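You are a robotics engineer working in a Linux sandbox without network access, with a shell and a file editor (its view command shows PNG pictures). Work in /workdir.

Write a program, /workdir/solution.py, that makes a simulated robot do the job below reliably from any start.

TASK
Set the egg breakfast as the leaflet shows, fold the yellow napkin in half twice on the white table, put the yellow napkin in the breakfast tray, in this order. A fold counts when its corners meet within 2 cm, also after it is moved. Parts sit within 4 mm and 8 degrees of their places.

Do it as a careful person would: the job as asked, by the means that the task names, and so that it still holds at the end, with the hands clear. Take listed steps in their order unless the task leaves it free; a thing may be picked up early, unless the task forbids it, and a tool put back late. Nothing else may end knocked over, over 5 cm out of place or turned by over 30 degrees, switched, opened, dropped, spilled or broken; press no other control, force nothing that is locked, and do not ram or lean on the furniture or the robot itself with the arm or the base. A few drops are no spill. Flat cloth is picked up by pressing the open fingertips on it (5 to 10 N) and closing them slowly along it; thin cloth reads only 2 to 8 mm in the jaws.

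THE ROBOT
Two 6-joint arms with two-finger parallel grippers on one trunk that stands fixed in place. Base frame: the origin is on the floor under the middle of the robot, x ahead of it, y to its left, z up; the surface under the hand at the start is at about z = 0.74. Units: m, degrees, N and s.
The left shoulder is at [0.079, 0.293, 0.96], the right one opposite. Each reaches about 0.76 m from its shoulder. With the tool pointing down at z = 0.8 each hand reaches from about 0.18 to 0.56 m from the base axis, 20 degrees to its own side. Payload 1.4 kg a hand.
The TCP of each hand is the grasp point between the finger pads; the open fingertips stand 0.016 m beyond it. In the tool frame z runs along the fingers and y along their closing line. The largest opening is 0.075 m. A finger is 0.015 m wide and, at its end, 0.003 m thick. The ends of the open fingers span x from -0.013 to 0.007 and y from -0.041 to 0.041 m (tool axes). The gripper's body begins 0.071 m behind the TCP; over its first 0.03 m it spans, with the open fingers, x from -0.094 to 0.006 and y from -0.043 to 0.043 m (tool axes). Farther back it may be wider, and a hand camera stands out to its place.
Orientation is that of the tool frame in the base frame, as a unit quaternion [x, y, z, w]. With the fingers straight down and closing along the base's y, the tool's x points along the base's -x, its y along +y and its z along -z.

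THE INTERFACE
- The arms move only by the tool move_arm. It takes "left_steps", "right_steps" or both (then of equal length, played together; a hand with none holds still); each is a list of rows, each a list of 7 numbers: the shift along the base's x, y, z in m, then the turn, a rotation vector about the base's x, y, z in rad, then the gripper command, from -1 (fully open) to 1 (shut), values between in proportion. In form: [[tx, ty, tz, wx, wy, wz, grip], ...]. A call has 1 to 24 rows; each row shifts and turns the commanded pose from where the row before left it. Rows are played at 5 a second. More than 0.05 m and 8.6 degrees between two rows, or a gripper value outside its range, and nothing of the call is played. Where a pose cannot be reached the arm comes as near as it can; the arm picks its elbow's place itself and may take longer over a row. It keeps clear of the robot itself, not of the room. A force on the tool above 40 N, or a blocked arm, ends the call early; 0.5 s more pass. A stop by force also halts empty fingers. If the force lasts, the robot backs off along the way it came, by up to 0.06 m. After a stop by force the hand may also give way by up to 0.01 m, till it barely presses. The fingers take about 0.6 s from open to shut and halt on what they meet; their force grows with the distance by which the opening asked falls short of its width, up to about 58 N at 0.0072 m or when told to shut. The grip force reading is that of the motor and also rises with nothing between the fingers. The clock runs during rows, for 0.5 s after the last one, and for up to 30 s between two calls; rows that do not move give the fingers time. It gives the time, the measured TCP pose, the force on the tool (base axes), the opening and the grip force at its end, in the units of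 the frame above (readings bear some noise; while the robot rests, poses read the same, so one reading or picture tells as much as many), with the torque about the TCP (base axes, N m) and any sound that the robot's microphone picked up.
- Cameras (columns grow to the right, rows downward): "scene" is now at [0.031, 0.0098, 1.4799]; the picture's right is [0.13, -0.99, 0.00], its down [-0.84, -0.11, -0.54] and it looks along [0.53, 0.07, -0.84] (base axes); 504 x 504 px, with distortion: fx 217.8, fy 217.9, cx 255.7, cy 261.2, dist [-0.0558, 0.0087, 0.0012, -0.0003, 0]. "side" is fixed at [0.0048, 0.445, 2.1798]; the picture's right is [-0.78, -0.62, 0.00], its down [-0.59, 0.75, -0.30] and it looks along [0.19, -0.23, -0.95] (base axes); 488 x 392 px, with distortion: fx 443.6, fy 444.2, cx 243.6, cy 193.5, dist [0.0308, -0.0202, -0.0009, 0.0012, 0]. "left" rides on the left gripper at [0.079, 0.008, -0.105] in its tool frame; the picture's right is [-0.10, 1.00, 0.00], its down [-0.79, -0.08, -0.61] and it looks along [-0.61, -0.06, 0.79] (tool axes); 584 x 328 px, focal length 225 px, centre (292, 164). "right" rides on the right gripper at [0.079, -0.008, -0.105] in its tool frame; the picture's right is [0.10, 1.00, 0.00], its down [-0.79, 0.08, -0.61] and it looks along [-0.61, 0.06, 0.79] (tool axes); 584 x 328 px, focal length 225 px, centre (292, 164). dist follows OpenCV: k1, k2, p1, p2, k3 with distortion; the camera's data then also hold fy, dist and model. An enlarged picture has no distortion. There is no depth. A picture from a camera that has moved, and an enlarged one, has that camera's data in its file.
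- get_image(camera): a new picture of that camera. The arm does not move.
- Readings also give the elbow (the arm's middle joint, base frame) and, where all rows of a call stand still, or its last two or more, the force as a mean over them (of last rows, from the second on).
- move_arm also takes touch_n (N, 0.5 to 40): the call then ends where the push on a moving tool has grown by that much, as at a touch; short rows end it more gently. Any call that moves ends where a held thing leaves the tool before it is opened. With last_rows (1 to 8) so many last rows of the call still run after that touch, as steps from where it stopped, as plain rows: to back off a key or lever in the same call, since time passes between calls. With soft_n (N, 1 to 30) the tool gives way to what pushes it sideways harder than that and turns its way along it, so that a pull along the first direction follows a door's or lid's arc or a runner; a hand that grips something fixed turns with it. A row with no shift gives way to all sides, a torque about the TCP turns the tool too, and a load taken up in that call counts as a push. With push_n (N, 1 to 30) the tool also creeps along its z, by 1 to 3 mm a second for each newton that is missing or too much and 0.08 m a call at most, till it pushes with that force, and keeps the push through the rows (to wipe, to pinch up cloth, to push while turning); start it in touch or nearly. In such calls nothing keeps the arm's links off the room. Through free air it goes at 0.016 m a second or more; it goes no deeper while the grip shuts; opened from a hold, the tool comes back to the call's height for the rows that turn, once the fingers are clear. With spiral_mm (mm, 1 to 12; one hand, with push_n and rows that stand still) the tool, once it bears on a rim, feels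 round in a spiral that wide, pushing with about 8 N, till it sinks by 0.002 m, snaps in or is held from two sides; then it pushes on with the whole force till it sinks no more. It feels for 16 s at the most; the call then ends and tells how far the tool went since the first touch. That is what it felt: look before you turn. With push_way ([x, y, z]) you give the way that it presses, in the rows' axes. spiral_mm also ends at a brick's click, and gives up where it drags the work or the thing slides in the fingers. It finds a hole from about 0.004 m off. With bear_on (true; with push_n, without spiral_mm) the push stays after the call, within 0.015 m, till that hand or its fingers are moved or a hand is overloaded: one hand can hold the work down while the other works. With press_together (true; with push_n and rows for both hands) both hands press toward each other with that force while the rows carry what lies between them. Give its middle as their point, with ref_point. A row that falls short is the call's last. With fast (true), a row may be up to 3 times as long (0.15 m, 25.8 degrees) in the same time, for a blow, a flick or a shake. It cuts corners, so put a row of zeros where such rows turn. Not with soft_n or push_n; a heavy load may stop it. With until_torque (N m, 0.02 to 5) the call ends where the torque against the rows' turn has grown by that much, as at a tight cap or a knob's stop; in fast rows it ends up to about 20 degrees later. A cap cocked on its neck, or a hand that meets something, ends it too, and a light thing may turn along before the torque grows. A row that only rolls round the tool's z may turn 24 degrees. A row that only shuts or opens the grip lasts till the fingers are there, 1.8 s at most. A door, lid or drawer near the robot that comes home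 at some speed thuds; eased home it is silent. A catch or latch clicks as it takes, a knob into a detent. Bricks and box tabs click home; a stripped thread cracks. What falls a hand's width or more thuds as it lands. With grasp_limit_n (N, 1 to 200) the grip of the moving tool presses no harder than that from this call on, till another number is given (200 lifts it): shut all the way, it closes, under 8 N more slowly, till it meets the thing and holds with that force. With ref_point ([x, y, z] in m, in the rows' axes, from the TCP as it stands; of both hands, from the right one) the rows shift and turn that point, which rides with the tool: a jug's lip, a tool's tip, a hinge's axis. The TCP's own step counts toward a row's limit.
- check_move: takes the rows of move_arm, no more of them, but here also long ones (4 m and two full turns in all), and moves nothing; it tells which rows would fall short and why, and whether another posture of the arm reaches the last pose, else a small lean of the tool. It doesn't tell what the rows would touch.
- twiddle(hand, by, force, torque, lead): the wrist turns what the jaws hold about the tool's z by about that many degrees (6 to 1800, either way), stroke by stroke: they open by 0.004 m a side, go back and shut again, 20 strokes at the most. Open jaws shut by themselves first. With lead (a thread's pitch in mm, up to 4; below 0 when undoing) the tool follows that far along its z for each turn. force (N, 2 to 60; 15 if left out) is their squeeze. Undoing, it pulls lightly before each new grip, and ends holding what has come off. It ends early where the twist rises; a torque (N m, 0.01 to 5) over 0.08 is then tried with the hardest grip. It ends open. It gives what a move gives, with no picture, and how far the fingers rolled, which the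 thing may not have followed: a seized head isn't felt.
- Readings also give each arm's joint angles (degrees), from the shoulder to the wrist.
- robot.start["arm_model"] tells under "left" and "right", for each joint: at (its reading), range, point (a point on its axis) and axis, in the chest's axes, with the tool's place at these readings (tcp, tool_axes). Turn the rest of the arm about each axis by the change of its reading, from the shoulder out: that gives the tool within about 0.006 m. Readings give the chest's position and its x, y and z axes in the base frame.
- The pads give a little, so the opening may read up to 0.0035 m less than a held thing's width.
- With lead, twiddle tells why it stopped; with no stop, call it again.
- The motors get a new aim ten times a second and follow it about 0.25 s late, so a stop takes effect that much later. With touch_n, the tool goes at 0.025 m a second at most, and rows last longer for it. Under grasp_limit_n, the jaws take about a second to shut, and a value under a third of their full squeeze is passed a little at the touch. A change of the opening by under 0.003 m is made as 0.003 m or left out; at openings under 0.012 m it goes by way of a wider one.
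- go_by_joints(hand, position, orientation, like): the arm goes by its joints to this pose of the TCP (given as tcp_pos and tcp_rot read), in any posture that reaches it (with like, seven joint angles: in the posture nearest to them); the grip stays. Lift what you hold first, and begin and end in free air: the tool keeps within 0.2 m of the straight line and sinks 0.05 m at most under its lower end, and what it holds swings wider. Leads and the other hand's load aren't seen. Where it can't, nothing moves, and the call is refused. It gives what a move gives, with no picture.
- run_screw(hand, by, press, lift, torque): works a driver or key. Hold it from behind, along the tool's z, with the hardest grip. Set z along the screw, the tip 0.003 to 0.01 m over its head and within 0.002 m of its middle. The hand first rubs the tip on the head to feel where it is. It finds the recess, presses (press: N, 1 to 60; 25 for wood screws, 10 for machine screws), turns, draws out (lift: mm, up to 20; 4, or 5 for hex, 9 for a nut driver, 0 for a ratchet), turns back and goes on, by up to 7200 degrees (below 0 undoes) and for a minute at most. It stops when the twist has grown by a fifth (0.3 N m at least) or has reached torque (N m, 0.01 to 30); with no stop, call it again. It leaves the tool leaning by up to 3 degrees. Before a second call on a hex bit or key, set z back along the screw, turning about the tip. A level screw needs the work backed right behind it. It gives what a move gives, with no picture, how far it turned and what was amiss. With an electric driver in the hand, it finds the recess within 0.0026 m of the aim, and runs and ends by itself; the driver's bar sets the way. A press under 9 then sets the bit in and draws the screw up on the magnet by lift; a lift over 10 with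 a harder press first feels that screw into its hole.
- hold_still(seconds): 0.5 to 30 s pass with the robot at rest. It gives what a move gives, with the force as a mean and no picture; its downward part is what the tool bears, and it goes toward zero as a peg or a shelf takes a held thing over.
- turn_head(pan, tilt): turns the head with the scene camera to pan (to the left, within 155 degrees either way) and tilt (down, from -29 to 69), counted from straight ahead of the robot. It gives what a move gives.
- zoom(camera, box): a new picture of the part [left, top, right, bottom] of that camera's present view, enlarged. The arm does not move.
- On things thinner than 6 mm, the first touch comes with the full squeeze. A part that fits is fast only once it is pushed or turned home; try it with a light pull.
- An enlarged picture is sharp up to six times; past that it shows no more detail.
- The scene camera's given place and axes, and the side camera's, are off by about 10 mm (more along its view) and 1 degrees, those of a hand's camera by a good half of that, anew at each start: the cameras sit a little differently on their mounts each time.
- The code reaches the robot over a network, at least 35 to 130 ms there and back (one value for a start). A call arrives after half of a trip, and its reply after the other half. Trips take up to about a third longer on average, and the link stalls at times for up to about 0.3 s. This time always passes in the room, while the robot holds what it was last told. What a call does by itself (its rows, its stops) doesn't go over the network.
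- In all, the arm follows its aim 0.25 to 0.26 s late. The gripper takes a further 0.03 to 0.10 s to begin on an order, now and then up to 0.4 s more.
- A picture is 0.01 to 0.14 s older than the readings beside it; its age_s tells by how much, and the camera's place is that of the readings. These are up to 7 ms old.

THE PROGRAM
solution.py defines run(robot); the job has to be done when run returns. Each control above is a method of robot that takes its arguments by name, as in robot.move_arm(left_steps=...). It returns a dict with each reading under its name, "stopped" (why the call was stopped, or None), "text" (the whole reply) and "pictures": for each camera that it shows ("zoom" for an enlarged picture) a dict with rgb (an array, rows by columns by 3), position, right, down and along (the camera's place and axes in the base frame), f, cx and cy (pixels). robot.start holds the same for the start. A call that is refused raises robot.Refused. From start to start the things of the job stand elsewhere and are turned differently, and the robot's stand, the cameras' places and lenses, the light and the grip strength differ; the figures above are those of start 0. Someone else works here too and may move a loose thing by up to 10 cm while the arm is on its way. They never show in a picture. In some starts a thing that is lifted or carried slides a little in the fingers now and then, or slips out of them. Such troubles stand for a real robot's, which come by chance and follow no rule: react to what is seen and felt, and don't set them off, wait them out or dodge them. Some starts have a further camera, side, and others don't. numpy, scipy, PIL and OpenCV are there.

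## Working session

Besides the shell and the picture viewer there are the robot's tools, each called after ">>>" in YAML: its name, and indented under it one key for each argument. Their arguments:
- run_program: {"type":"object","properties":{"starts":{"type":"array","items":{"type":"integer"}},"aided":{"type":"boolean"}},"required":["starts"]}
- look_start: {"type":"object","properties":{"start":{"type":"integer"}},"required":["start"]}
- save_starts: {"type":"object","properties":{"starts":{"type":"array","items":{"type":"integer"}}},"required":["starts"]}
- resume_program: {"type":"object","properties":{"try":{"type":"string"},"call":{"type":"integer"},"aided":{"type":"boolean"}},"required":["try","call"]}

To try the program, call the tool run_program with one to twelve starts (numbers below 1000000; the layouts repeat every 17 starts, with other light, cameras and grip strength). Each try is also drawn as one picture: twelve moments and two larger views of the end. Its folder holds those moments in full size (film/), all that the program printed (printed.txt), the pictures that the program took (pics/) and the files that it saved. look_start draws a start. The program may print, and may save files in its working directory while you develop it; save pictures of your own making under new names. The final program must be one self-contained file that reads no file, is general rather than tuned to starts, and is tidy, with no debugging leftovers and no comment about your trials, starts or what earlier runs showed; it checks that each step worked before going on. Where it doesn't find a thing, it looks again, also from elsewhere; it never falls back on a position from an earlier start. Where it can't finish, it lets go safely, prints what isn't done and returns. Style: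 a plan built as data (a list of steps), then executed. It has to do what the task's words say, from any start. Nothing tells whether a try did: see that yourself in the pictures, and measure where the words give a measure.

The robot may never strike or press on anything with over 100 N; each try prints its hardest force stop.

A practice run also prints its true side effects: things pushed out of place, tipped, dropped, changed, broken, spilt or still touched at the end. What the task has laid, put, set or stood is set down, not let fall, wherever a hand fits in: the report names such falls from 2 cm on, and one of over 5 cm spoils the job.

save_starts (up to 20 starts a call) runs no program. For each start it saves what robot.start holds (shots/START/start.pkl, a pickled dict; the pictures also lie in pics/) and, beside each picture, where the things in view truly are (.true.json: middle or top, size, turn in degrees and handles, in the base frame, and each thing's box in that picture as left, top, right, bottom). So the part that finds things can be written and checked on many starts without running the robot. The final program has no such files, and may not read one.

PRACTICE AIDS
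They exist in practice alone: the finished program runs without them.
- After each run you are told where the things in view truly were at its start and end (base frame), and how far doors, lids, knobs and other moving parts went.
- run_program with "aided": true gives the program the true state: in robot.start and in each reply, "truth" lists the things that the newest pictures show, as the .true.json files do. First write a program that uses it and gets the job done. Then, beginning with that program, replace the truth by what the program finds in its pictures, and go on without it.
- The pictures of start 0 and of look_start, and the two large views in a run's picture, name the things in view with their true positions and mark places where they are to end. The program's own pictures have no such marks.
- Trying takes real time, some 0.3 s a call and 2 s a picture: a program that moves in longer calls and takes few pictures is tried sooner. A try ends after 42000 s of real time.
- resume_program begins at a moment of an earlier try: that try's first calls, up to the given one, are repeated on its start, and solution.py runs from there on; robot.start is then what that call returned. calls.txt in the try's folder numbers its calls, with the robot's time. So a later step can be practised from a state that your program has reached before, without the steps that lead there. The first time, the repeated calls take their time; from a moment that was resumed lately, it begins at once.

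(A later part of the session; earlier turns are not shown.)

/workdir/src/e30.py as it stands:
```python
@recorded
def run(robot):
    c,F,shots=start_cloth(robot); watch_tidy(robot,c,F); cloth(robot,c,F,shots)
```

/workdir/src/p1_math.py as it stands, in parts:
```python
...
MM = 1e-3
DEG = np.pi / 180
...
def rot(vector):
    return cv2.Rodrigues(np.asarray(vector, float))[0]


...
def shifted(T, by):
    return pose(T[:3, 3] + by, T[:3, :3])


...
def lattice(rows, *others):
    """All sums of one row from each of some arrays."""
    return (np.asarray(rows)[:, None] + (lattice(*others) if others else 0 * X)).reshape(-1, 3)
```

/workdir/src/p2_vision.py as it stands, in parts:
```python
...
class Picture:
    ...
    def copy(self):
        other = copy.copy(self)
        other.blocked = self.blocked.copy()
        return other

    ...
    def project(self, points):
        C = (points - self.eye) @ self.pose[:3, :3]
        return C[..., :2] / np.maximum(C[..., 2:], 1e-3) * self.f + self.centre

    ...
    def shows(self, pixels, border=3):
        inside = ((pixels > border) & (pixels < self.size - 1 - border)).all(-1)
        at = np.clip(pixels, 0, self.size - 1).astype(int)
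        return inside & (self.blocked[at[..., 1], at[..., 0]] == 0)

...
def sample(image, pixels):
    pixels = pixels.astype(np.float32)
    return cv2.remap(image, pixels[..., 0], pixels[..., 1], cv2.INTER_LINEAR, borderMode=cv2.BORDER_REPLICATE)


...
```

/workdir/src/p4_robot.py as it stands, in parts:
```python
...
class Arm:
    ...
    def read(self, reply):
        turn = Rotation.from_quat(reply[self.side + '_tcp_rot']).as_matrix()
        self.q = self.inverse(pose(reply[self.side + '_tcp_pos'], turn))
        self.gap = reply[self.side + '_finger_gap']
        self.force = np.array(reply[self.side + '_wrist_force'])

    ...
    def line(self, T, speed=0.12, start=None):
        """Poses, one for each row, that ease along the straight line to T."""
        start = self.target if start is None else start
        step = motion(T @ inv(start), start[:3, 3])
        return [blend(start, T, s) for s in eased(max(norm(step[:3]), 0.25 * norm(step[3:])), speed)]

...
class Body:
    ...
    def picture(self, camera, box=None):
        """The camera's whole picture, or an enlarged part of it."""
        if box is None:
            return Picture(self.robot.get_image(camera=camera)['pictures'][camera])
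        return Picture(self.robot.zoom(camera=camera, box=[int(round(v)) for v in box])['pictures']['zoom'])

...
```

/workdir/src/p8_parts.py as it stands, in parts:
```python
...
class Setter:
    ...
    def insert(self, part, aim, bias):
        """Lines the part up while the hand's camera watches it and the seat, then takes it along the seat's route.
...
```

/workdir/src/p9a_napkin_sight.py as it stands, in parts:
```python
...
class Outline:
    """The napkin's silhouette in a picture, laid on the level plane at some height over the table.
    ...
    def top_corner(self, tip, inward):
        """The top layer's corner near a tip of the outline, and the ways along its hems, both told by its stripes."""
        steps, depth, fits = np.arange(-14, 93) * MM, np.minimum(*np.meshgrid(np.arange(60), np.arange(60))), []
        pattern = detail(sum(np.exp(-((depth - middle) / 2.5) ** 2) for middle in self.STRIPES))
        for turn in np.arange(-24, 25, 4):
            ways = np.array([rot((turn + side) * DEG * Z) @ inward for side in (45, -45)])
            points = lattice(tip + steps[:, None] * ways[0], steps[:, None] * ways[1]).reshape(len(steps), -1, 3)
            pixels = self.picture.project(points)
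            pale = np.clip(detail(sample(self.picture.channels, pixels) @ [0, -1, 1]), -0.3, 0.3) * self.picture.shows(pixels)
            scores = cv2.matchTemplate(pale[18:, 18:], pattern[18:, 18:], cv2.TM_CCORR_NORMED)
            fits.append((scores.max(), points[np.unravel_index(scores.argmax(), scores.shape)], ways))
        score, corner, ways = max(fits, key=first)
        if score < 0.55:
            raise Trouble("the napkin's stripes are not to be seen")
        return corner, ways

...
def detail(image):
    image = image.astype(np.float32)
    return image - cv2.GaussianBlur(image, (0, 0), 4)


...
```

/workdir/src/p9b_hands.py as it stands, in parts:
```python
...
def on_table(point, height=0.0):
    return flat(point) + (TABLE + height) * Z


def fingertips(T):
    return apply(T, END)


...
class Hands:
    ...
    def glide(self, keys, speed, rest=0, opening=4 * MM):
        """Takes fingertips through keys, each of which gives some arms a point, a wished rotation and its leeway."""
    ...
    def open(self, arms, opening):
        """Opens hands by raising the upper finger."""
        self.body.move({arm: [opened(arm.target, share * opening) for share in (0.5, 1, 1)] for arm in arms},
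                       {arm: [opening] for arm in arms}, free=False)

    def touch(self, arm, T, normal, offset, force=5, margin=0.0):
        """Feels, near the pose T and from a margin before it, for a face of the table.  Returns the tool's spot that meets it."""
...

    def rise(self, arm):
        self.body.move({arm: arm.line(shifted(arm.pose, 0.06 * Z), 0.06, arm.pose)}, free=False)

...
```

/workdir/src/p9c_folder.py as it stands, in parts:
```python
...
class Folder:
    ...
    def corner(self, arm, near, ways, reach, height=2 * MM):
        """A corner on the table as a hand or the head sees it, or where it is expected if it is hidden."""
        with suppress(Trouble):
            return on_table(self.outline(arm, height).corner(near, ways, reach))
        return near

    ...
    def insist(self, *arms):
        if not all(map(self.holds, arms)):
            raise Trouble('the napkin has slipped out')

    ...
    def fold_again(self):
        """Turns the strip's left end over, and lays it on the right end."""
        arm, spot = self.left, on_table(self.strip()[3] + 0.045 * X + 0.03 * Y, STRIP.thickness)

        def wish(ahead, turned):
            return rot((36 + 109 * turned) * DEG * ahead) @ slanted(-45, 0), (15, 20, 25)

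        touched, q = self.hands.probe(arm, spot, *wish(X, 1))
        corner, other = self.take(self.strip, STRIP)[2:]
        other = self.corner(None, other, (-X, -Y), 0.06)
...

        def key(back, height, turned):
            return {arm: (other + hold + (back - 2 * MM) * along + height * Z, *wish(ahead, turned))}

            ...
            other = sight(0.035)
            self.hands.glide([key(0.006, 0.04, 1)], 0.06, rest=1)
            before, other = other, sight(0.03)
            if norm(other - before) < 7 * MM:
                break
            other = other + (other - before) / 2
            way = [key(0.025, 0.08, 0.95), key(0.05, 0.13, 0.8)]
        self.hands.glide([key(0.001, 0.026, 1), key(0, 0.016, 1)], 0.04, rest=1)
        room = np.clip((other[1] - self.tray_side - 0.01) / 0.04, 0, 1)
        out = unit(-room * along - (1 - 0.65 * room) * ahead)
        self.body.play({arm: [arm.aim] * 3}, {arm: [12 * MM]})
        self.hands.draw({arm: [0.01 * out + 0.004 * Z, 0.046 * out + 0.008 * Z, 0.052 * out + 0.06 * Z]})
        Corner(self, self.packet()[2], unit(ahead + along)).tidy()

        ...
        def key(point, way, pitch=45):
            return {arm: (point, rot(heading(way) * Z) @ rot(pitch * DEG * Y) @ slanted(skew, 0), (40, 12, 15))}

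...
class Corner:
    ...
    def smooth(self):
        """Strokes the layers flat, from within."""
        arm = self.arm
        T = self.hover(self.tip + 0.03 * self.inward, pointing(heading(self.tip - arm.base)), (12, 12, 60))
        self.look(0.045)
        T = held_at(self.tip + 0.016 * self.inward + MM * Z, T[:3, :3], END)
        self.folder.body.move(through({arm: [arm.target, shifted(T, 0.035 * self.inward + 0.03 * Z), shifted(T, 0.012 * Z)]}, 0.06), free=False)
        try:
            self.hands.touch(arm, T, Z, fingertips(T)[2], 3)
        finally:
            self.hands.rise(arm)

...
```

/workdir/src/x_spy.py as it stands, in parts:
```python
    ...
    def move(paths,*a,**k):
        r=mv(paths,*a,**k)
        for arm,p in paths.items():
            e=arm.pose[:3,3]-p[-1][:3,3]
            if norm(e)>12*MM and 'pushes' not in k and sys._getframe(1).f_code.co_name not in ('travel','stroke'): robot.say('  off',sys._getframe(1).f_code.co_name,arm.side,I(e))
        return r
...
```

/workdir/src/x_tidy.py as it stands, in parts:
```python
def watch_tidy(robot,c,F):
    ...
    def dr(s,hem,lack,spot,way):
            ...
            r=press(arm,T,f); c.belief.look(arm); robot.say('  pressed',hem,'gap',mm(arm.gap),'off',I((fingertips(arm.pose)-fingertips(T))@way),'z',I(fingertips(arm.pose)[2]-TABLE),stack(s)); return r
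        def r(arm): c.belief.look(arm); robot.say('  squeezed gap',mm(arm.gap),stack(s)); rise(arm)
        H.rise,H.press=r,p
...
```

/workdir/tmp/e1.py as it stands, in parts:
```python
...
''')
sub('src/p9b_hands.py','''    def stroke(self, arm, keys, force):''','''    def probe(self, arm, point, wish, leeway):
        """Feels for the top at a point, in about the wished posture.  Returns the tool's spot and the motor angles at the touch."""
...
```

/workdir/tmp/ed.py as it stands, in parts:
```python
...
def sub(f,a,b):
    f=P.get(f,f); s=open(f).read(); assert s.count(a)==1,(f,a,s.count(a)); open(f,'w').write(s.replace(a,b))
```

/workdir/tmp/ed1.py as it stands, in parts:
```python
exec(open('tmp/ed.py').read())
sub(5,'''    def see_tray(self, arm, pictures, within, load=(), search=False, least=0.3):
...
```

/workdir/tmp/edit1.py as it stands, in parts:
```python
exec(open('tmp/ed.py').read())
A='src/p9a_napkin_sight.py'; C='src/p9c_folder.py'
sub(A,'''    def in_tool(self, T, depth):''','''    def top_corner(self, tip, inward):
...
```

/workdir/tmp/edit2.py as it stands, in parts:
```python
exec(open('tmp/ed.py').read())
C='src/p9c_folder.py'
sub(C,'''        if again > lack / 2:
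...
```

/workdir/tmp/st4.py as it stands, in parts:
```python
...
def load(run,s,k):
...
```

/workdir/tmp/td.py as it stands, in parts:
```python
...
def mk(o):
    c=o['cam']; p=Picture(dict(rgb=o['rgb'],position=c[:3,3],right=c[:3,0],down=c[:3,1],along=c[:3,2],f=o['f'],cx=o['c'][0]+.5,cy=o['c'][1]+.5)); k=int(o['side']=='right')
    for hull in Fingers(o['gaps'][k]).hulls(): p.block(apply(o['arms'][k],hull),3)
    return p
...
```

View /workdir/tmp/m.png

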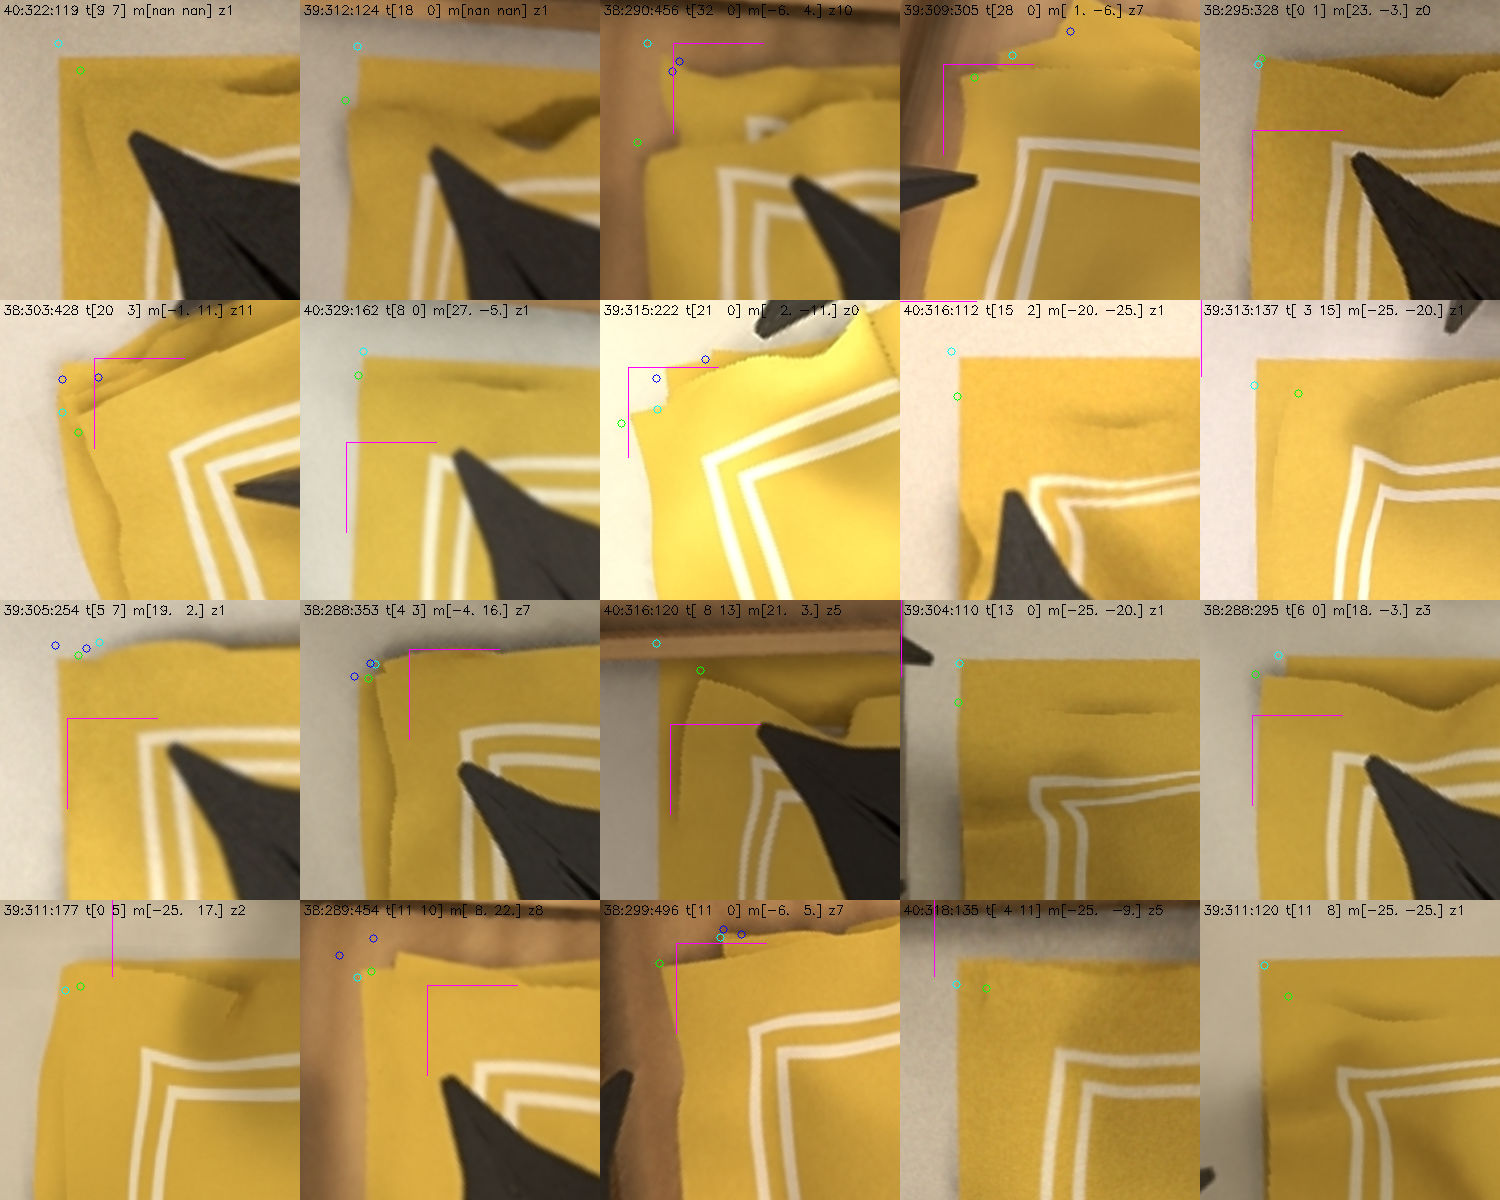

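```bash
cd /workdir && cat > tmp/td6.py <<'E'
import sys; sys.path.insert(0,'/workdir/tmp')
from td2 import *
S=pickle.load(open('tmp/td3.pkl','rb'))
def tc(self,tip,inward,size=46,lo=14,pen=0.,turns=np.arange(-24,25,4),wid=2.5,taper=0):
    steps, fits = np.arange(-14, 33+size) * MM, []; g=np.meshgrid(np.arange(size+12), np.arange(size+12)); depth=np.minimum(*g)
    pattern = detail(sum(np.exp(-((depth - middle) / wid) ** 2) for middle in self.STRIPES))[lo:size,lo:size].copy()
    for turn in turns:
        ways = np.array([rot((turn + side) * DEG * Z) @ inward for side in (45, -45)])
        points = lattice(tip + steps[:, None] * ways[0], steps[:, None] * ways[1]).reshape(len(steps), -1, 3)
        pixels = self.picture.project(points)
        pale = np.clip(detail(sample(self.picture.channels, pixels) @ [0, -1, 1]), -0.3, 0.3) * self.picture.shows(pixels)
        scores = cv2.matchTemplate(pale[lo:, lo:], pattern, cv2.TM_CCORR_NORMED)
        fits.append((scores.max()-pen*(turn/24)**2, points[np.unravel_index(scores.argmax(), scores.shape)], ways))
    return max(fits, key=first)
Os=[Outline(mk(o),o['white'],r[3]) for o,r in S]
def hidden(O,tip,inward,P):
    ws=np.array([rot(a*DEG*Z)@inward for a in (45,-45)]); q=on_table(P[-1],2*MM)+lattice(np.arange(22,44,3)[:,None]*MM*ws[0],np.arange(22,44,3)[:,None]*MM*ws[1]); return (~O.picture.shows(O.picture.project(q))).mean()
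H=np.array([hidden(O,*r[:3]) for O,(o,r) in zip(Os,S)]); print('hidden',(H>.05).sum())
kind=np.array([2 if len(o['order'])==4 else int(o['order'][0]==0) for o,_ in S])
def ev(**k):
    E=[];sc=[]
    for O,(o,(tip,inward,P,z)) in zip(Os,S):
        ws=np.array([rot(a*DEG*Z)@inward for a in (45,-45)]); true=np.maximum(((P[-1]-P[:-1])@ws.T).max(0),0); s,c,w=tc(O,tip,inward,**k)
        E.append(np.maximum((c-tip)@ws.T,0)-true); sc.append(s)
    E=np.array(E)*1000; sc=np.array(sc); t=''
    for j,n in enumerate(('L','R','P')):
        m=(kind==j)&(H<=.05); e=E[m]; t+=f" | {n}{m.sum()} med{np.median(e,0).round(1)} rms{np.sqrt((np.clip(e,-15,15)**2).mean(0)).round(1)} >+7:{(e>7).sum()} <-7:{(e<-7).sum()} s5={np.percentile(sc[m],5):.2f}"
    print(k,t,flush=True); return E,sc
if __name__=='__main__':
    ev(size=60,lo=18)
    for size in (42,46,50):
        for pen in (0,.1,.2): ev(size=size,lo=16,pen=pen)
E
python3 tmp/td6.py
```

```text
hidden 27
{'size': 60, 'lo': 18}  | L147 med[ 8.1 -0.8] rms[9.8 5.2] >+7:98 <-7:8 s5=0.55 | R94 med[-0.2  0. ] rms[4.3 4.8] >+7:10 <-7:9 s5=0.56 | P57 med[-4.9  0. ] rms[6.8 3.8] >+7:1 <-7:19 s5=0.65
{'size': 42, 'lo': 16, 'pen': 0}  | L147 med[ 6.1 -2.3] rms[7.4 4.2] >+7:58 <-7:16 s5=0.60 | R94 med[-1.2  0.5] rms[4.6 3.9] >+7:4 <-7:13 s5=0.68 | P57 med[-3.2 -0.1] rms[6.2 3.8] >+7:0 <-7:16 s5=0.68
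{'size': 42, 'lo': 16, 'pen': 0.1}  | L147 med[ 4.2 -2.3] rms[5.3 4.1] >+7:27 <-7:16 s5=0.58 | R94 med[-1.1  0. ] rms[4.3 3.7] >+7:1 <-7:14 s5=0.67 | P57 med[-3.7  0. ] rms[6.4 3.9] >+7:0 <-7:18 s5=0.68
{'size': 42, 'lo': 16, 'pen': 0.2}  | L147 med[ 3.3 -2.3] rms[4.2 4. ] >+7:10 <-7:15 s5=0.57 | R94 med[-0.9  0. ] rms[3.8 3.6] >+7:0 <-7:14 s5=0.67 | P57 med[-3.8  0. ] rms[6.6 3.9] >+7:0 <-7:18 s5=0.68
{'size': 46, 'lo': 16, 'pen': 0}  | L147 med[ 8.  -2.3] rms[9.  4.1] >+7:87 <-7:16 s5=0.57 | R94 med[-0.5  0. ] rms[5.5 3.9] >+7:13 <-7:12 s5=0.61 | P57 med[-3.7  0. ] rms[6.5 4. ] >+7:1 <-7:16 s5=0.67
{'size': 46, 'lo': 16, 'pen': 0.1}  | L147 med[ 5.9 -2.3] rms[7.5 4.1] >+7:57 <-7:16 s5=0.54 | R94 med[-0.5  0. ] rms[5.3 3.6] >+7:8 <-7:12 s5=0.61 | P57 med[-3.7  0. ] rms[6.5 4. ] >+7:0 <-7:16 s5=0.67
{'size': 46, 'lo': 16, 'pen': 0.2}  | L147 med[ 5.  -2.3] rms[6.2 4. ] >+7:42 <-7:16 s5=0.52 | R94 med[-0.2  0. ] rms[5.2 3.6] >+7:7 <-7:11 s5=0.60 | P57 med[-4.3  0. ] rms[6.9 3.9] >+7:0 <-7:18 s5=0.67
{'size': 50, 'lo': 16, 'pen': 0}  | L147 med[ 8.3 -2.3] rms[9.  4.1] >+7:83 <-7:15 s5=0.55 | R94 med[-0.1  0. ] rms[5.1 3.6] >+7:8 <-7:11 s5=0.58 | P57 med[-4.5  0. ] rms[6.7 3.8] >+7:1 <-7:18 s5=0.69
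{'size': 50, 'lo': 16, 'pen': 0.1}  | L147 med[ 7.1 -1.8] rms[8.4 4. ] >+7:76 <-7:16 s5=0.52 | R94 med[0. 0.] rms[5.  3.6] >+7:7 <-7:11 s5=0.58 | P57 med[-4.5  0. ] rms[6.7 3.8] >+7:1 <-7:18 s5=0.68
{'size': 50, 'lo': 16, 'pen': 0.2}  | L147 med[ 5.8 -1.8] rms[7.6 4.1] >+7:58 <-7:15 s5=0.51 | R94 med[0. 0.] rms[4.8 4.1] >+7:9 <-7:11 s5=0.57 | P57 med[-4.6  0. ] rms[6.9 3.9] >+7:1 <-7:19 s5=0.67
```

```bash
cd /workdir && cat > tmp/td7.py <<'E'
from td6 import *
for size,pen in ((38,.15),(40,.15),(40,.25),(42,.3),(38,.25)): ev(size=size,lo=16,pen=pen)
E,sc=ev(size=40,lo=14,pen=.2)
print('hidden:',[(round(float(h),2),round(float(s),2),e.round().astype(int).tolist()) for h,s,e in zip(H,sc,E) if h>.05])
print('low:',[(round(float(s),2),e.round().astype(int).tolist()) for h,s,e in zip(H,sc,E) if h<=.05 and s<.56])
E
cd tmp && sed -i "s#'tmp/td3.pkl'#'/workdir/tmp/td3.pkl'#" td6.py && python3 td7.py
```

```text
hidden 27
{'size': 38, 'lo': 16, 'pen': 0.15}  | L147 med[ 1.2 -2.3] rms[3.  3.6] >+7:1 <-7:12 s5=0.66 | R94 med[-0.9  0. ] rms[3.7 3.3] >+7:1 <-7:12 s5=0.78 | P57 med[-4.2  0. ] rms[6.8 3.8] >+7:0 <-7:21 s5=0.77
{'size': 40, 'lo': 16, 'pen': 0.15}  | L147 med[ 2.3 -2.3] rms[3.8 3.9] >+7:7 <-7:14 s5=0.59 | R94 med[-0.9  0. ] rms[3.6 3.2] >+7:0 <-7:13 s5=0.72 | P57 med[-3.5  0. ] rms[6.5 3.9] >+7:0 <-7:18 s5=0.71
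{'size': 40, 'lo': 16, 'pen': 0.25}  | L147 med[ 2.  -2.3] rms[3.2 3.8] >+7:1 <-7:11 s5=0.58 | R94 med[-0.1 -0. ] rms[3.5 3.4] >+7:0 <-7:14 s5=0.71 | P57 med[-4.3  0. ] rms[6.9 4. ] >+7:0 <-7:21 s5=0.71
{'size': 42, 'lo': 16, 'pen': 0.3}  | L147 med[ 2.7 -2.3] rms[3.7 4. ] >+7:3 <-7:14 s5=0.55 | R94 med[-0.3  0. ] rms[3.7 3.7] >+7:1 <-7:14 s5=0.67 | P57 med[-4.  0.] rms[6.9 4. ] >+7:0 <-7:20 s5=0.68
{'size': 38, 'lo': 16, 'pen': 0.25}  | L147 med[ 1.  -2.3] rms[2.6 3.6] >+7:0 <-7:10 s5=0.65 | R94 med[-0.5 -0.2] rms[3.6 3.5] >+7:1 <-7:13 s5=0.78 | P57 med[-4.3  0. ] rms[6.9 3.9] >+7:0 <-7:22 s5=0.76
{'size': 40, 'lo': 14, 'pen': 0.2}  | L147 med[ 2.  -2.3] rms[3.4 3.8] >+7:3 <-7:11 s5=0.58 | R94 med[-0.3  0. ] rms[3.5 3.4] >+7:0 <-7:14 s5=0.71 | P57 med[-4.2  0. ] rms[6.8 4. ] >+7:0 <-7:21 s5=0.71
hidden: [(0.52, 0.68, [0, 0]), (0.64, 0.69, [-4, 4]), (0.45, 0.72, [0, 2]), (0.73, 0.7, [0, 0]), (0.67, 0.62, [14, -1]), (0.48, 0.65, [-3, -3]), (0.17, 0.76, [-1, 0]), (0.73, 0.74, [-5, 6]), (0.2, 0.71, [-5, -5]), (0.19, 0.73, [4, -2]), (0.8, 0.66, [3, -2]), (0.09, 0.85, [0, 0]), (0.08, 0.86, [2, -3]), (0.06, 0.89, [0, -2]), (0.72, 0.67, [-4, -7]), (0.25, 0.85, [1, -2]), (0.53, 0.67, [-7, 0]), (0.11, 0.87, [-9, 0]), (0.11, 0.85, [-8, 0]), (0.08, 0.89, [-3, -5]), (0.09, 0.9, [1, -1]), (0.8, 0.58, [9, 0]), (0.34, 0.66, [-2, -2]), (0.95, 0.56, [2, -8]), (0.39, 0.59, [16, -11]), (0.97, 0.41, [25, -3]), (0.77, 0.63, [-3, 31])]
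low: [(0.51, [2, 0]), (0.55, [6, -2]), (0.55, [4, -2])]
```

```bash
cd /workdir && cat tmp/k20.py | head -30; for r in 037 038 039 040; do python3 tmp/k20.py $r 2>&1 | cut -c1-170; done
```

```text
# fold 2: slide of K0 by stage, hold, strip length
import sys,re,json,glob,numpy as np
f=lambda v:','.join('%d'%round(x) for x in np.ravel(v)).ljust(9)
for run in sys.argv[1:]:
  for d in sorted(glob.glob(f'runs/{run}_start*')):
    T=open(d+'/log.txt').read(); L=T.split('\n'); s=d.split('start')[1]; S=[]
    for l in L:
        m=re.search(r'^\[(\d+).*\] +(fold again \d+|gripped) (\[\[.*?\]\])',l)
        if m: S.append((m.group(2),np.array(json.loads(m.group(3))),np.array(json.loads(re.search(r'L(\[.*?\])g',l).group(1)))))
    ks=[i for i,x in enumerate(S) if x[0].startswith('fold')]
    if not ks: continue
    _,K,H=S[ks[0]-1]; left=(K[1]-K[0])*[1,1,0]; n=np.linalg.norm(left); left=left/n; B=np.c_[np.cross(left,[0,0,1]),left,[0,0,1]]; v=re.search(r'VARIANT (\d)',T)
    P=[K[0]]+[S[i][1][0] for i in ks[-4:]]
    print(s,v.group(1) if v else '-',len(ks),'len',round(n),'hold',f(((H-K[1])@B)[:2]),'slides',*[f(((b-a)@B)[:2]) for a,b in zip(P,P[1:])],'top at 40',f((S[ks[-3]][1][1]-S[ks[-3]][1][0])@B))
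273 - 5 len 339 hold 15,-20    slides 5,-6      0,-1      0,0       0,0       top at 40 13,9,47  
275 - 5 len 346 hold 23,-18    slides 6,-9      0,-1      0,0       0,0       top at 40 7,8,45   
276 - 5 len 340 hold 20,-14    slides 3,-5      0,0       1,-3      -1,-2     top at 40 0,13,46  
277 - 5 len 339 hold 26,-13    slides 2,-2      -1,0      0,0       0,0       top at 40 2,8,45   
278 - 5 len 355 hold 23,-20    slides 6,-7      3,-6      7,-10     0,0       top at 40 2,15,47  
279 - 5 len 351 hold 21,-25    slides 0,-1      0,0       0,0       0,-1      top at 40 3,11,49  
281 - 5 len 345 hold 18,-17    slides 3,-4      0,0       0,-3      -1,0      top at 40 6,9,45   
282 - 5 len 352 hold 25,-20    slides 9,-12     0,0       2,-3      0,0       top at 40 -4,10,45 
283 - 5 len 351 hold 24,-16    slides 1,-4      0,0       1,-3      0,0       top at 40 -6,12,45 
285 - 5 len 343 hold 11,-24    slides 5,-7      1,-1      1,-1      -3,0      top at 40 18,10,48 
286 - 5 len 324 hold 13,-19    slides 2,-8      0,0       0,0       0,0       top at 40 -14,1,41 
287 - 5 len 349 hold 27,-18    slides 3,-6      1,0       0,-1      0,0       top at 40 -1,9,49  
288 - 5 len 355 hold 25,-19    slides 9,-11     0,0       -1,-1     0,1       top at 40 -4,6,43  
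289 - 5 len 353 hold 21,-22    slides 4,-7      0,0       1,-2      0,0       top at 40 3,10,48  
290 - 5 len 334 hold 22,-17    slides 5,-5      0,0       0,0       0,0       top at 40 -4,16,47 
291 - 5 len 348 hold 24,-18    slides 1,-3      0,0       1,-2      0,0       top at 40 -1,7,44  
293 - 5 len 352 hold 19,-16    slides 6,-8      0,0       1,-2      0,0       top at 40 -10,8,44 
295 - 5 len 347 hold 24,-17    slides 7,-9      0,-1      -1,0      1,0       top at 40 0,5,47   
297 - 5 len 346 hold 24,-21    slides 5,-7      0,0       -1,0      0,0       top at 40 2,8,52   
299 - 5 len 345 hold 29,-16    slides 2,-4      0,0       3,-4      -1,1      top at 40 0,8,45   
301 - 5 len 353 hold 25,-20    slides 4,-6      0,-1      -1,0      0,0       top at 40 0,8,46   
302 - 5 len 339 hold 21,-19    slides 5,-10     0,-3      1,-4      0,-1      top at 40 3,12,44  
303 - 5 len 336 hold 26,-15    slides 5,-9      0,0       1,0       0,-5      top at 40 -13,21,41
304 - 5 len 353 hold 24,-16    slides 0,0       0,0       1,-1      0,0       top at 40 1,8,45   
305 - 5 len 350 hold 20,-20    slides 3,-5      0,0       -1,0      -1,-2     top at 40 7,11,49  
306 - 5 len 353 hold 24,-17    slides 3,-6      0,0       1,-1      0,0       top at 40 -1,8,48  
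307 - 5 len 354 hold 25,-23    slides 6,-8      0,0       0,0       1,0       top at 40 6,6,49   
308 - 5 len 345 hold 20,-15    slides 4,-7      0,0       0,-1      1,0       top at 40 6,14,42  
309 - 5 len 348 hold 19,-24    slides 5,-9      1,0       0,0       -1,-1     top at 40 1,6,49   
311 - 5 len 347 hold 17,-20    slides 3,-5      1,-1      -1,-1     0,0       top at 40 2,7,46   
312 - 5 len 348 hold 25,-14    slides 2,-4      0,0       2,-1      -3,2      top at 40 -1,11,43 
313 - 5 len 349 hold 24,-19    slides 0,-1      0,-1      2,-5      0,0       top at 40 2,11,48  
314 - 8 len 333 hold 35,-6     slides 40,-72    14,-15    12,-16    0,0       top at 40 -23,26,43
315 - 5 len 350 hold 22,-16    slides 3,-5      0,-1      3,-2      0,0       top at 40 3,16,46  
316 1 8 len 354 hold 28,-18    slides 0,-1      0,-1      1,-6      0,0       top at 40 6,11,44  
317 2 8 len 347 hold 27,-16    slides 0,1       -1,0      -2,-1     0,0       top at 40 3,10,44  
318 0 9 len 344 hold 18,-10    slides 8,-10     0,0       0,0       0,0       top at 40 7,12,41  
319 1 8 len 343 hold 23,-15    slides 0,0       0,-2      -1,-7     -1,1      top at 40 6,7,44   
320 2 8 len 349 hold 32,-19    slides -1,0      -1,-3     -1,-9     0,0       top at 40 3,10,48  
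321 0 9 len 352 hold 26,-16    slides 2,-2      -1,0      -1,0      -3,-3     top at 40 8,6,46   
322 1 8 len 343 hold 26,-18    slides 6,-11     0,0       1,-3      0,0       top at 40 4,10,46  
324 1 8 len 342 hold 27,-13    slides 1,-1      -1,0      0,-5      0,0       top at 40 15,3,43  
326 0 9 len 351 hold 24,-19    slides 2,-2      -1,0      -1,0      0,0       top at 40 6,8,48   
328 2 8 len 353 hold 21,-14    slides -2,0      -1,0      0,-1      0,0       top at 40 17,18,38 
329 0 9 len 350 hold 25,-8     slides 3,-4      -6,-9     -12,-13   0,0       top at 40 11,23,40 
331 2 8 len 338 hold 33,-14    slides -9,-1     0,-1      0,0       0,0       top at 40 1,8,45   
```

```bash
cd /workdir && for s in 039_start314 040_start329 040_start318 040_start324; do echo == $s; sed -E 's/^\[([0-9]+) t=[0-9]+ r=[0-9]+\]/\1/' runs/$s/log.txt | awk '/FOLD 1/{f=1} /FOLD 2/{print; exit} f' | grep -vE "side pic|survey" | sed -E 's/, /,/g; s/  +/ /g' | cut -c1-170 | head -24; done
```

```text
== 039_start314
159 FOLD 1 [[388,124,0],[447,451,0],[447,459,4],[389,123,0]] 3-0:[1,-1,0] 2-1:[0,8,4] 
172 felt [0. 0. 1.] [ 0.1 -0. 1.7]
174 stroke [497,399] [0,88] did [-2,88] 
175 present 1 [[391,208,0],[445,539,-2],[444,547,6],[391,208,1]] 3-0:[0,0,1] 2-1:[-1,8,8] L[494,486,61]g0.0
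177 jutting 452 over 26 moved [2,-2] true [[391,-310,0],[445,21,-2],[444,29,6],[391,-310,1]]
182 grip True hold [-29,19,-13] 
183 gripped [[391,209,0],[448,537,23],[447,544,28],[391,210,1]] 3-0:[0,1,1] 2-1:[-1,7,5] L[481,525,13]g1.8
185 corner moved [3,-2] err [2,-1]
185 rehearsed [0. 0. 1.] [ 0.3 -0.4 -5.3]
188 fold again 0 [[397,185,0],[396,257,128],[390,254,131],[400,183,0]] [[-1,72,128],[-7,69,131],[3,-2,0]] max 149 L[432,255,120]g1.8
190 sight left moved [2,-18] err [0,0]
192 fold again 1 [[398,179,0],[393,211,78],[388,208,80],[402,175,0]] [[-5,32,78],[-10,29,80],[4,-4,0]] max 88 L[430,212,74]g1.8
194 sight left moved [0,-8] err [-1,-1]
196 fold again 2 [[400,168,0],[393,191,44],[387,188,46],[404,165,0]] [[-7,23,44],[-13,20,46],[4,-3,0]] max 54 L[430,191,41]g1.8
198 sight left moved [1,-10] err [-2,-1]
200 fold again 3 [[410,144,0],[399,219,127],[394,214,131],[414,141,0]] [[-11,75,127],[-16,70,131],[4,-3,0]] max 151 L[436,217,119]g1.8
202 sight left moved [9,-19] err [-2,-1]
204 fold again 4 [[418,131,0],[405,170,77],[400,167,80],[423,128,0]] [[-13,39,77],[-18,36,80],[5,-3,0]] max 92 L[442,171,74]g1.8
206 sight left moved [7,-13] err [-3,-1]
208 fold again 5 [[429,114,0],[411,144,43],[405,140,45],[434,111,0]] [[-18,30,43],[-24,26,45],[5,-3,0]] max 61 L[448,145,40]g1.8
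210 sight left moved [10,-16] err [-3,0]
212 fold again 6 [[438,96,0],[427,120,27],[423,117,34],[441,95,0]] [[-11,24,27],[-15,21,34],[3,-1,0]] max 44 L[463,116,20]g1.8
216 fold again 7 [[438,96,0],[424,104,23],[426,96,26],[441,95,0]] [[-14,8,23],[-12,0,26],[3,-1,0]] max 30 L[412,115,78]g11.5
218 TIDY left span 28 K0321 u [4,3,2,9] v [3,6,-9,-12] z [0,0,26,23] max 30
== 040_start329
170 FOLD 1 [[391,-18,0],[419,335,0],[425,339,1],[390,-10,1]] 3-0:[-1,8,1] 2-1:[6,4,1] 
184 felt [0. 0. 1.] [ 0. -0. 1.8]
186 stroke [472,278] [0,61] did [-2,61] 
187 present 2 [[384,44,0],[413,395,-7],[418,400,-3],[383,51,1]] 3-0:[-1,7,1] 2-1:[5,5,4] L[464,340,59]g0.0
189 jutting 415 over 33 moved [-5,4] true [[384,-322,0],[413,29,-7],[418,34,-3],[383,-315,1]]
194 felt [0. 0. 1.] [ 0. -0. 0.3]
196 stroke [465,344] [0,-9] did [-1,-10] 
197 present 3 [[385,34,0],[408,385,-1],[414,390,2],[384,42,1]] 3-0:[-1,8,1] 2-1:[6,5,3] L[462,334,61]g0.0
199 jutting 409 over 21 moved [-5,-2] true [[385,-332,0],[408,19,-1],[414,24,2],[384,-324,1]]
204 grip True hold [-27,14,-11] 
205 gripped [[385,34,0],[412,383,17],[418,389,17],[384,42,1]] 3-0:[-1,8,1] 2-1:[6,6,0] L[436,373,11]g1.7
207 corner moved [8,-3] err [1,-3]
207 rehearsed [0. 0. 1.] [ 0.1 0. -6.6]
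209 fold again 0 [[388,30,0],[401,199,174],[405,198,178],[388,36,1]] 3-0:[0,6,1] 2-1:[4,-1,4] L[428,195,169]g1.7
212 fold again 1 [[388,30,0],[403,128,158],[407,126,161],[388,35,1]] 3-0:[0,5,1] 2-1:[4,-2,3] L[430,125,154]g1.5
215 fold again 2 [[388,30,0],[444,102,127],[448,100,130],[388,35,1]] 3-0:[0,5,1] 2-1:[4,-2,3] L[470,100,124]g1.5
218 fold again 3 [[388,30,0],[451,89,103],[455,86,105],[389,35,1]] [[63,59,103],[67,56,105],[1,5,1]] max 137 L[477,87,100]g1.5
221 fold again 4 [[388,30,0],[427,67,88],[430,65,90],[389,35,1]] [[39,37,88],[42,35,90],[1,5,1]] max 105 L[452,66,86]g1.5
224 fold again 5 [[388,30,0],[412,56,75],[416,54,76],[389,33,1]] [[24,26,75],[28,24,76],[1,3,1]] max 84 L[438,55,73]g1.5
227 sight left moved [-2,-1] err [-2,-5]
229 fold again 6 [[381,22,0],[394,44,40],[398,41,41],[383,24,1]] [[13,22,40],[17,19,41],[2,2,1]] max 48 L[420,42,39]g1.5
231 sight left moved [-6,-8] err [-1,-5]
233 fold again 7 [[368,10,0],[387,28,21],[391,26,21],[371,12,1]] [[19,18,21],[23,16,21],[3,2,1]] max 35 L[411,28,17]g1.5
237 fold again 8 [[368,10,0],[387,25,11],[393,19,12],[371,12,1]] [[19,15,11],[25,9,12],[3,2,1]] max 29 L[391,-21,79]g11.6
== 040_start318
145 FOLD 1 [[408,26,0],[419,380,0],[424,380,8],[407,32,10]] 3-0:[-1,6,10] 2-1:[5,0,8] 
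158 felt [0. 0. 1.] [ 0.1 -0. 2.4]
160 stroke [481,328] [0,64] did [-1,62] 
161 present 1 [[409,86,0],[417,439,-4],[422,440,5],[408,91,10]] 3-0:[-1,5,10] 2-1:[5,1,9] L[478,385,56]g0.0
163 jutting 413 over 21 moved [-15,-5] true [[409,-331,0],[417,22,-4],[422,23,5],[408,-326,10]]
168 grip True hold [-25,11,-10] 
169 gripped [[408,94,0],[420,438,16],[424,439,15],[408,99,10]] 3-0:[0,5,10] 2-1:[4,1,-1] L[438,427,10]g1.6
171 corner moved [17,10] err [4,-5]
171 rehearsed [0. 0. 1.] [ 0.1 -0.2 -7.8]
173 fold again 0 [[416,84,0],[414,254,175],[417,253,175],[415,89,10]] 3-0:[-1,5,10] 2-1:[3,-1,0] L[437,252,168]g1.6
176 fold again 1 [[416,84,0],[421,186,158],[424,186,159],[416,87,10]] 3-0:[0,3,10] 2-1:[3,0,1] L[443,187,153]g1.6
179 fold again 2 [[416,84,0],[462,163,126],[465,162,126],[416,86,10]] 3-0:[0,2,10] 2-1:[3,-1,0] L[485,164,121]g1.6
182 fold again 3 [[416,84,0],[472,149,102],[476,148,102],[416,86,10]] [[56,65,102],[60,64,102],[0,2,10]] max 135 L[495,150,98]g1.6
185 fold again 4 [[416,84,0],[450,127,89],[454,126,89],[417,86,10]] [[34,43,89],[38,42,89],[1,2,10]] max 105 L[472,129,86]g1.6
188 fold again 5 [[416,84,0],[437,114,75],[440,113,75],[417,86,10]] [[21,30,75],[24,29,75],[1,2,10]] max 84 L[459,116,73]g1.6
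191 sight left moved [0,-4] err [-3,-4]
193 fold again 6 [[416,84,0],[423,96,41],[427,95,41],[417,85,10]] [[7,12,41],[11,11,41],[1,1,10]] max 44 L[445,98,40]g1.6
195 sight left moved [0,1] err [-3,-3]
197 fold again 7 [[416,84,0],[420,91,19],[424,91,19],[417,86,12]] [[4,7,19],[8,7,19],[1,2,12]] max 22 L[441,94,16]g1.6
201 fold again 8 [[416,84,0],[408,97,3],[422,83,6],[417,83,8]] [[-8,13,3],[6,-1,6],[1,-1,8]] max 20 L[421,44,75]g11.7
204 FOLD 2 [[416,84,0],[408,97,3],[422,83,6],[417,83,8]] [[-8,13,3],[6,-1,6],[1,-1,8]] max 20 
== 040_start324
161 FOLD 1 [[386,143,0],[417,490,0],[417,491,7],[393,150,1]] 3-0:[7,7,1] 2-1:[0,1,7] 
173 felt [0. 0. 1.] [ 0.1 -0. 2.3]
175 stroke [465,439] [0,54] did [0,52] 
176 present 1 [[384,193,0],[415,538,-5],[415,539,7],[391,198,1]] 3-0:[7,5,1] 2-1:[0,1,12] L[462,489,57]g0.0
178 jutting 421 over 18 moved [8,-7] true [[384,-327,0],[415,18,-5],[415,19,7],[391,-322,1]]
182 felt [0. 0. 1.] [ 0. -0. 0.3]
184 stroke [472,483] [0,10] did [-1,8] 
185 present 2 [[385,198,0],[412,543,-7],[412,544,7],[392,204,1]] 3-0:[7,6,1] 2-1:[0,1,14] L[472,492,61]g0.0
187 jutting 414 over 24 moved [-6,-2] true [[385,-322,0],[412,23,-7],[412,24,7],[392,-316,1]]
192 grip True hold [-28,19,-13] 
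193 gripped [[386,199,0],[416,540,22],[414,541,24],[393,205,1]] 3-0:[7,6,1] 2-1:[-2,1,2] L[442,525,13]g1.8
195 corner moved [0,5] err [-1,-2]
195 rehearsed [0. 0. 1.] [ 0.4 -0.6 -4.8]
197 fold again 0 [[387,198,0],[421,352,187],[408,352,188],[396,202,1]] 3-0:[9,4,1] 2-1:[-13,0,1] L[442,352,175]g1.8
200 fold again 1 [[387,198,0],[425,283,164],[412,282,164],[396,202,1]] 3-0:[9,4,1] 2-1:[-13,-1,0] L[446,287,152]g1.8
203 fold again 2 [[387,198,0],[436,240,120],[423,240,120],[397,201,2]] [[49,42,120],[36,42,120],[10,3,2]] max 136 L[457,248,110]g1.8
206 fold again 3 [[387,198,0],[425,222,96],[411,222,96],[397,201,2]] [[38,24,96],[24,24,96],[10,3,2]] max 106 L[446,231,88]g1.8
209 fold again 4 [[387,198,0],[415,209,79],[401,210,78],[398,200,2]] [[28,11,79],[14,12,78],[11,2,2]] max 85 L[435,220,71]g1.8
212 sight left moved [0,5] err [-1,0]
214 fold again 5 [[386,198,0],[401,200,43],[388,201,41],[398,200,3]] [[15,2,43],[2,3,41],[12,2,3]] max 46 L[422,211,37]g1.8
216 sight left moved [2,0] err [3,-1]
218 fold again 6 [[386,193,0],[401,194,21],[387,195,20],[398,196,3]] [[15,1,21],[1,2,20],[12,3,3]] max 26 L[421,204,15]g1.8
222 fold again 7 [[386,193,0],[401,184,1],[385,188,0],[398,195,1]] [[15,-9,1],[-1,-5,0],[12,2,1]] max 18 L[399,156,76]g11.8
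224 FOLD 2 [[386,193,0],[401,184,1],[385,188,0],[398,195,1]] [[15,-9,1],[-1,-5,0],[12,2,1]] max 18 
```

```bash
cd /workdir && cp -r src tmp/src_bak_ctx28 && cat tmp/ed.py && python3 - <<'E'
exec(open('tmp/ed.py').read())
A='src/p9a_napkin_sight.py'; C='src/p9c_folder.py'; B='src/p9b_hands.py'
sub(A,'''"""The top layer's corner near a tip of the outline, and the ways along its hems, both told by its stripes."""
        steps, depth, fits = np.arange(-14, 93) * MM, np.minimum(*np.meshgrid(np.arange(60), np.arange(60))), []
        pattern = detail(sum(np.exp(-((depth - middle) / 2.5) ** 2) for middle in self.STRIPES))
''','''"""The top layer's corner near a tip of the outline, and the ways along its hems, both told by where its stripes bend."""
        steps, depth, fits = np.arange(-14, 71) * MM, np.minimum(*np.meshgrid(np.arange(50), np.arange(50))), []
        pattern = detail(sum(np.exp(-((depth - middle) / 2.5) ** 2) for middle in self.STRIPES))[16:38, 16:38]
''')
sub(A,'''            scores = cv2.matchTemplate(pale[18:, 18:], pattern[18:, 18:], cv2.TM_CCORR_NORMED)
''','''            scores = cv2.matchTemplate(pale[16:, 16:], pattern, cv2.TM_CCORR_NORMED) - 0.2 * (turn / 24) ** 2
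''')
sub(A,"if score < 0.55:","if score < 0.5:")
sub(B,'''    def rise(self, arm):
        self.body.move({arm: arm.line(shifted(arm.pose, 0.06 * Z), 0.06, arm.pose)}, free=False)''','''    def rise(self, arm, height=0.06):
        self.body.move({arm: arm.line(shifted(arm.pose, height * Z), 0.06, arm.pose)}, free=False)''')
sub(C,'''            self.hands.touch(arm, T, Z, fingertips(T)[2], 3)
        finally:
            self.hands.rise(arm)''','''            self.hands.touch(arm, T, Z, fingertips(T)[2], 3)
        finally:
            self.hands.rise(arm, 0.09)''')
s=open(C).read(); i=s.index("        def key(back, height, turned):"); j=s.index("        room = np.clip((other[1] - self.tray_side")
s=s[:i]+'''        def key(back, height, turned, on=0.0):
            return {arm: (other + hold + (back - 2 * MM) * along + height * Z + on * ahead, *wish(ahead, turned))}

        other = other + 2 * MM * ahead - 5 * MM * along
        self.hands.glide([key(0.97 * span, 0.04, 0.1), key(0.78 * span, 0.112, 0.3, 0.01), key(0.48 * span, 0.168, 0.55, 0.02),
                          key(0.089, 0.149, 0.68, 0.034), key(0.052, 0.11, 0.8, 0.04), key(0.032, 0.09, 0.9, 0.023),
                          key(0.02, 0.074, 0.95, 0.011)], 0.085, rest=1)
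        self.insist(arm)
        other = self.corner(arm, other, (-ahead, -along), 0.045, 3 * MM)
        self.hands.glide([key(0.006, 0.04, 1, 0.002)], 0.06, rest=1)
        other = self.corner(arm, other, (-ahead, -along), 0.03, 3 * MM)
        self.hands.glide([key(0.001, 0.026, 1), key(0, 0.016, 1)], 0.04, rest=1)
'''+s[j:]
s=s.replace('''"""Turns the strip's left end over, and lays it on the right end."""''','''"""Turns the strip's left end over, swinging it away from the robot on its way down, and lays it on the right end."""''')
open(C,'w').write(s)
E
sed -i 's/def r(arm): c.belief.look/def r(arm,*a): c.belief.look/' src/x_tidy.py
./build.sh src/x_spy.py src/x_tidy.py src/e30.py; timeout 500 python3 tmp/fakec.py src/e30.py 3 10 2>&1 | grep -E "==|J[0-9]|TROUBLE|ENDED|Error" | cut -c1-160 | head -30
```

```text
import glob
P={int(f[5]):f for f in glob.glob('src/p[0-9]_*.py')}
def sub(f,a,b):
    f=P.get(f,f); s=open(f).read(); assert s.count(a)==1,(f,a,s.count(a)); open(f,'w').write(s.replace(a,b))
duplicates: ['run']
3005 solution.py
== 3 26 s
== 10 25 s
```

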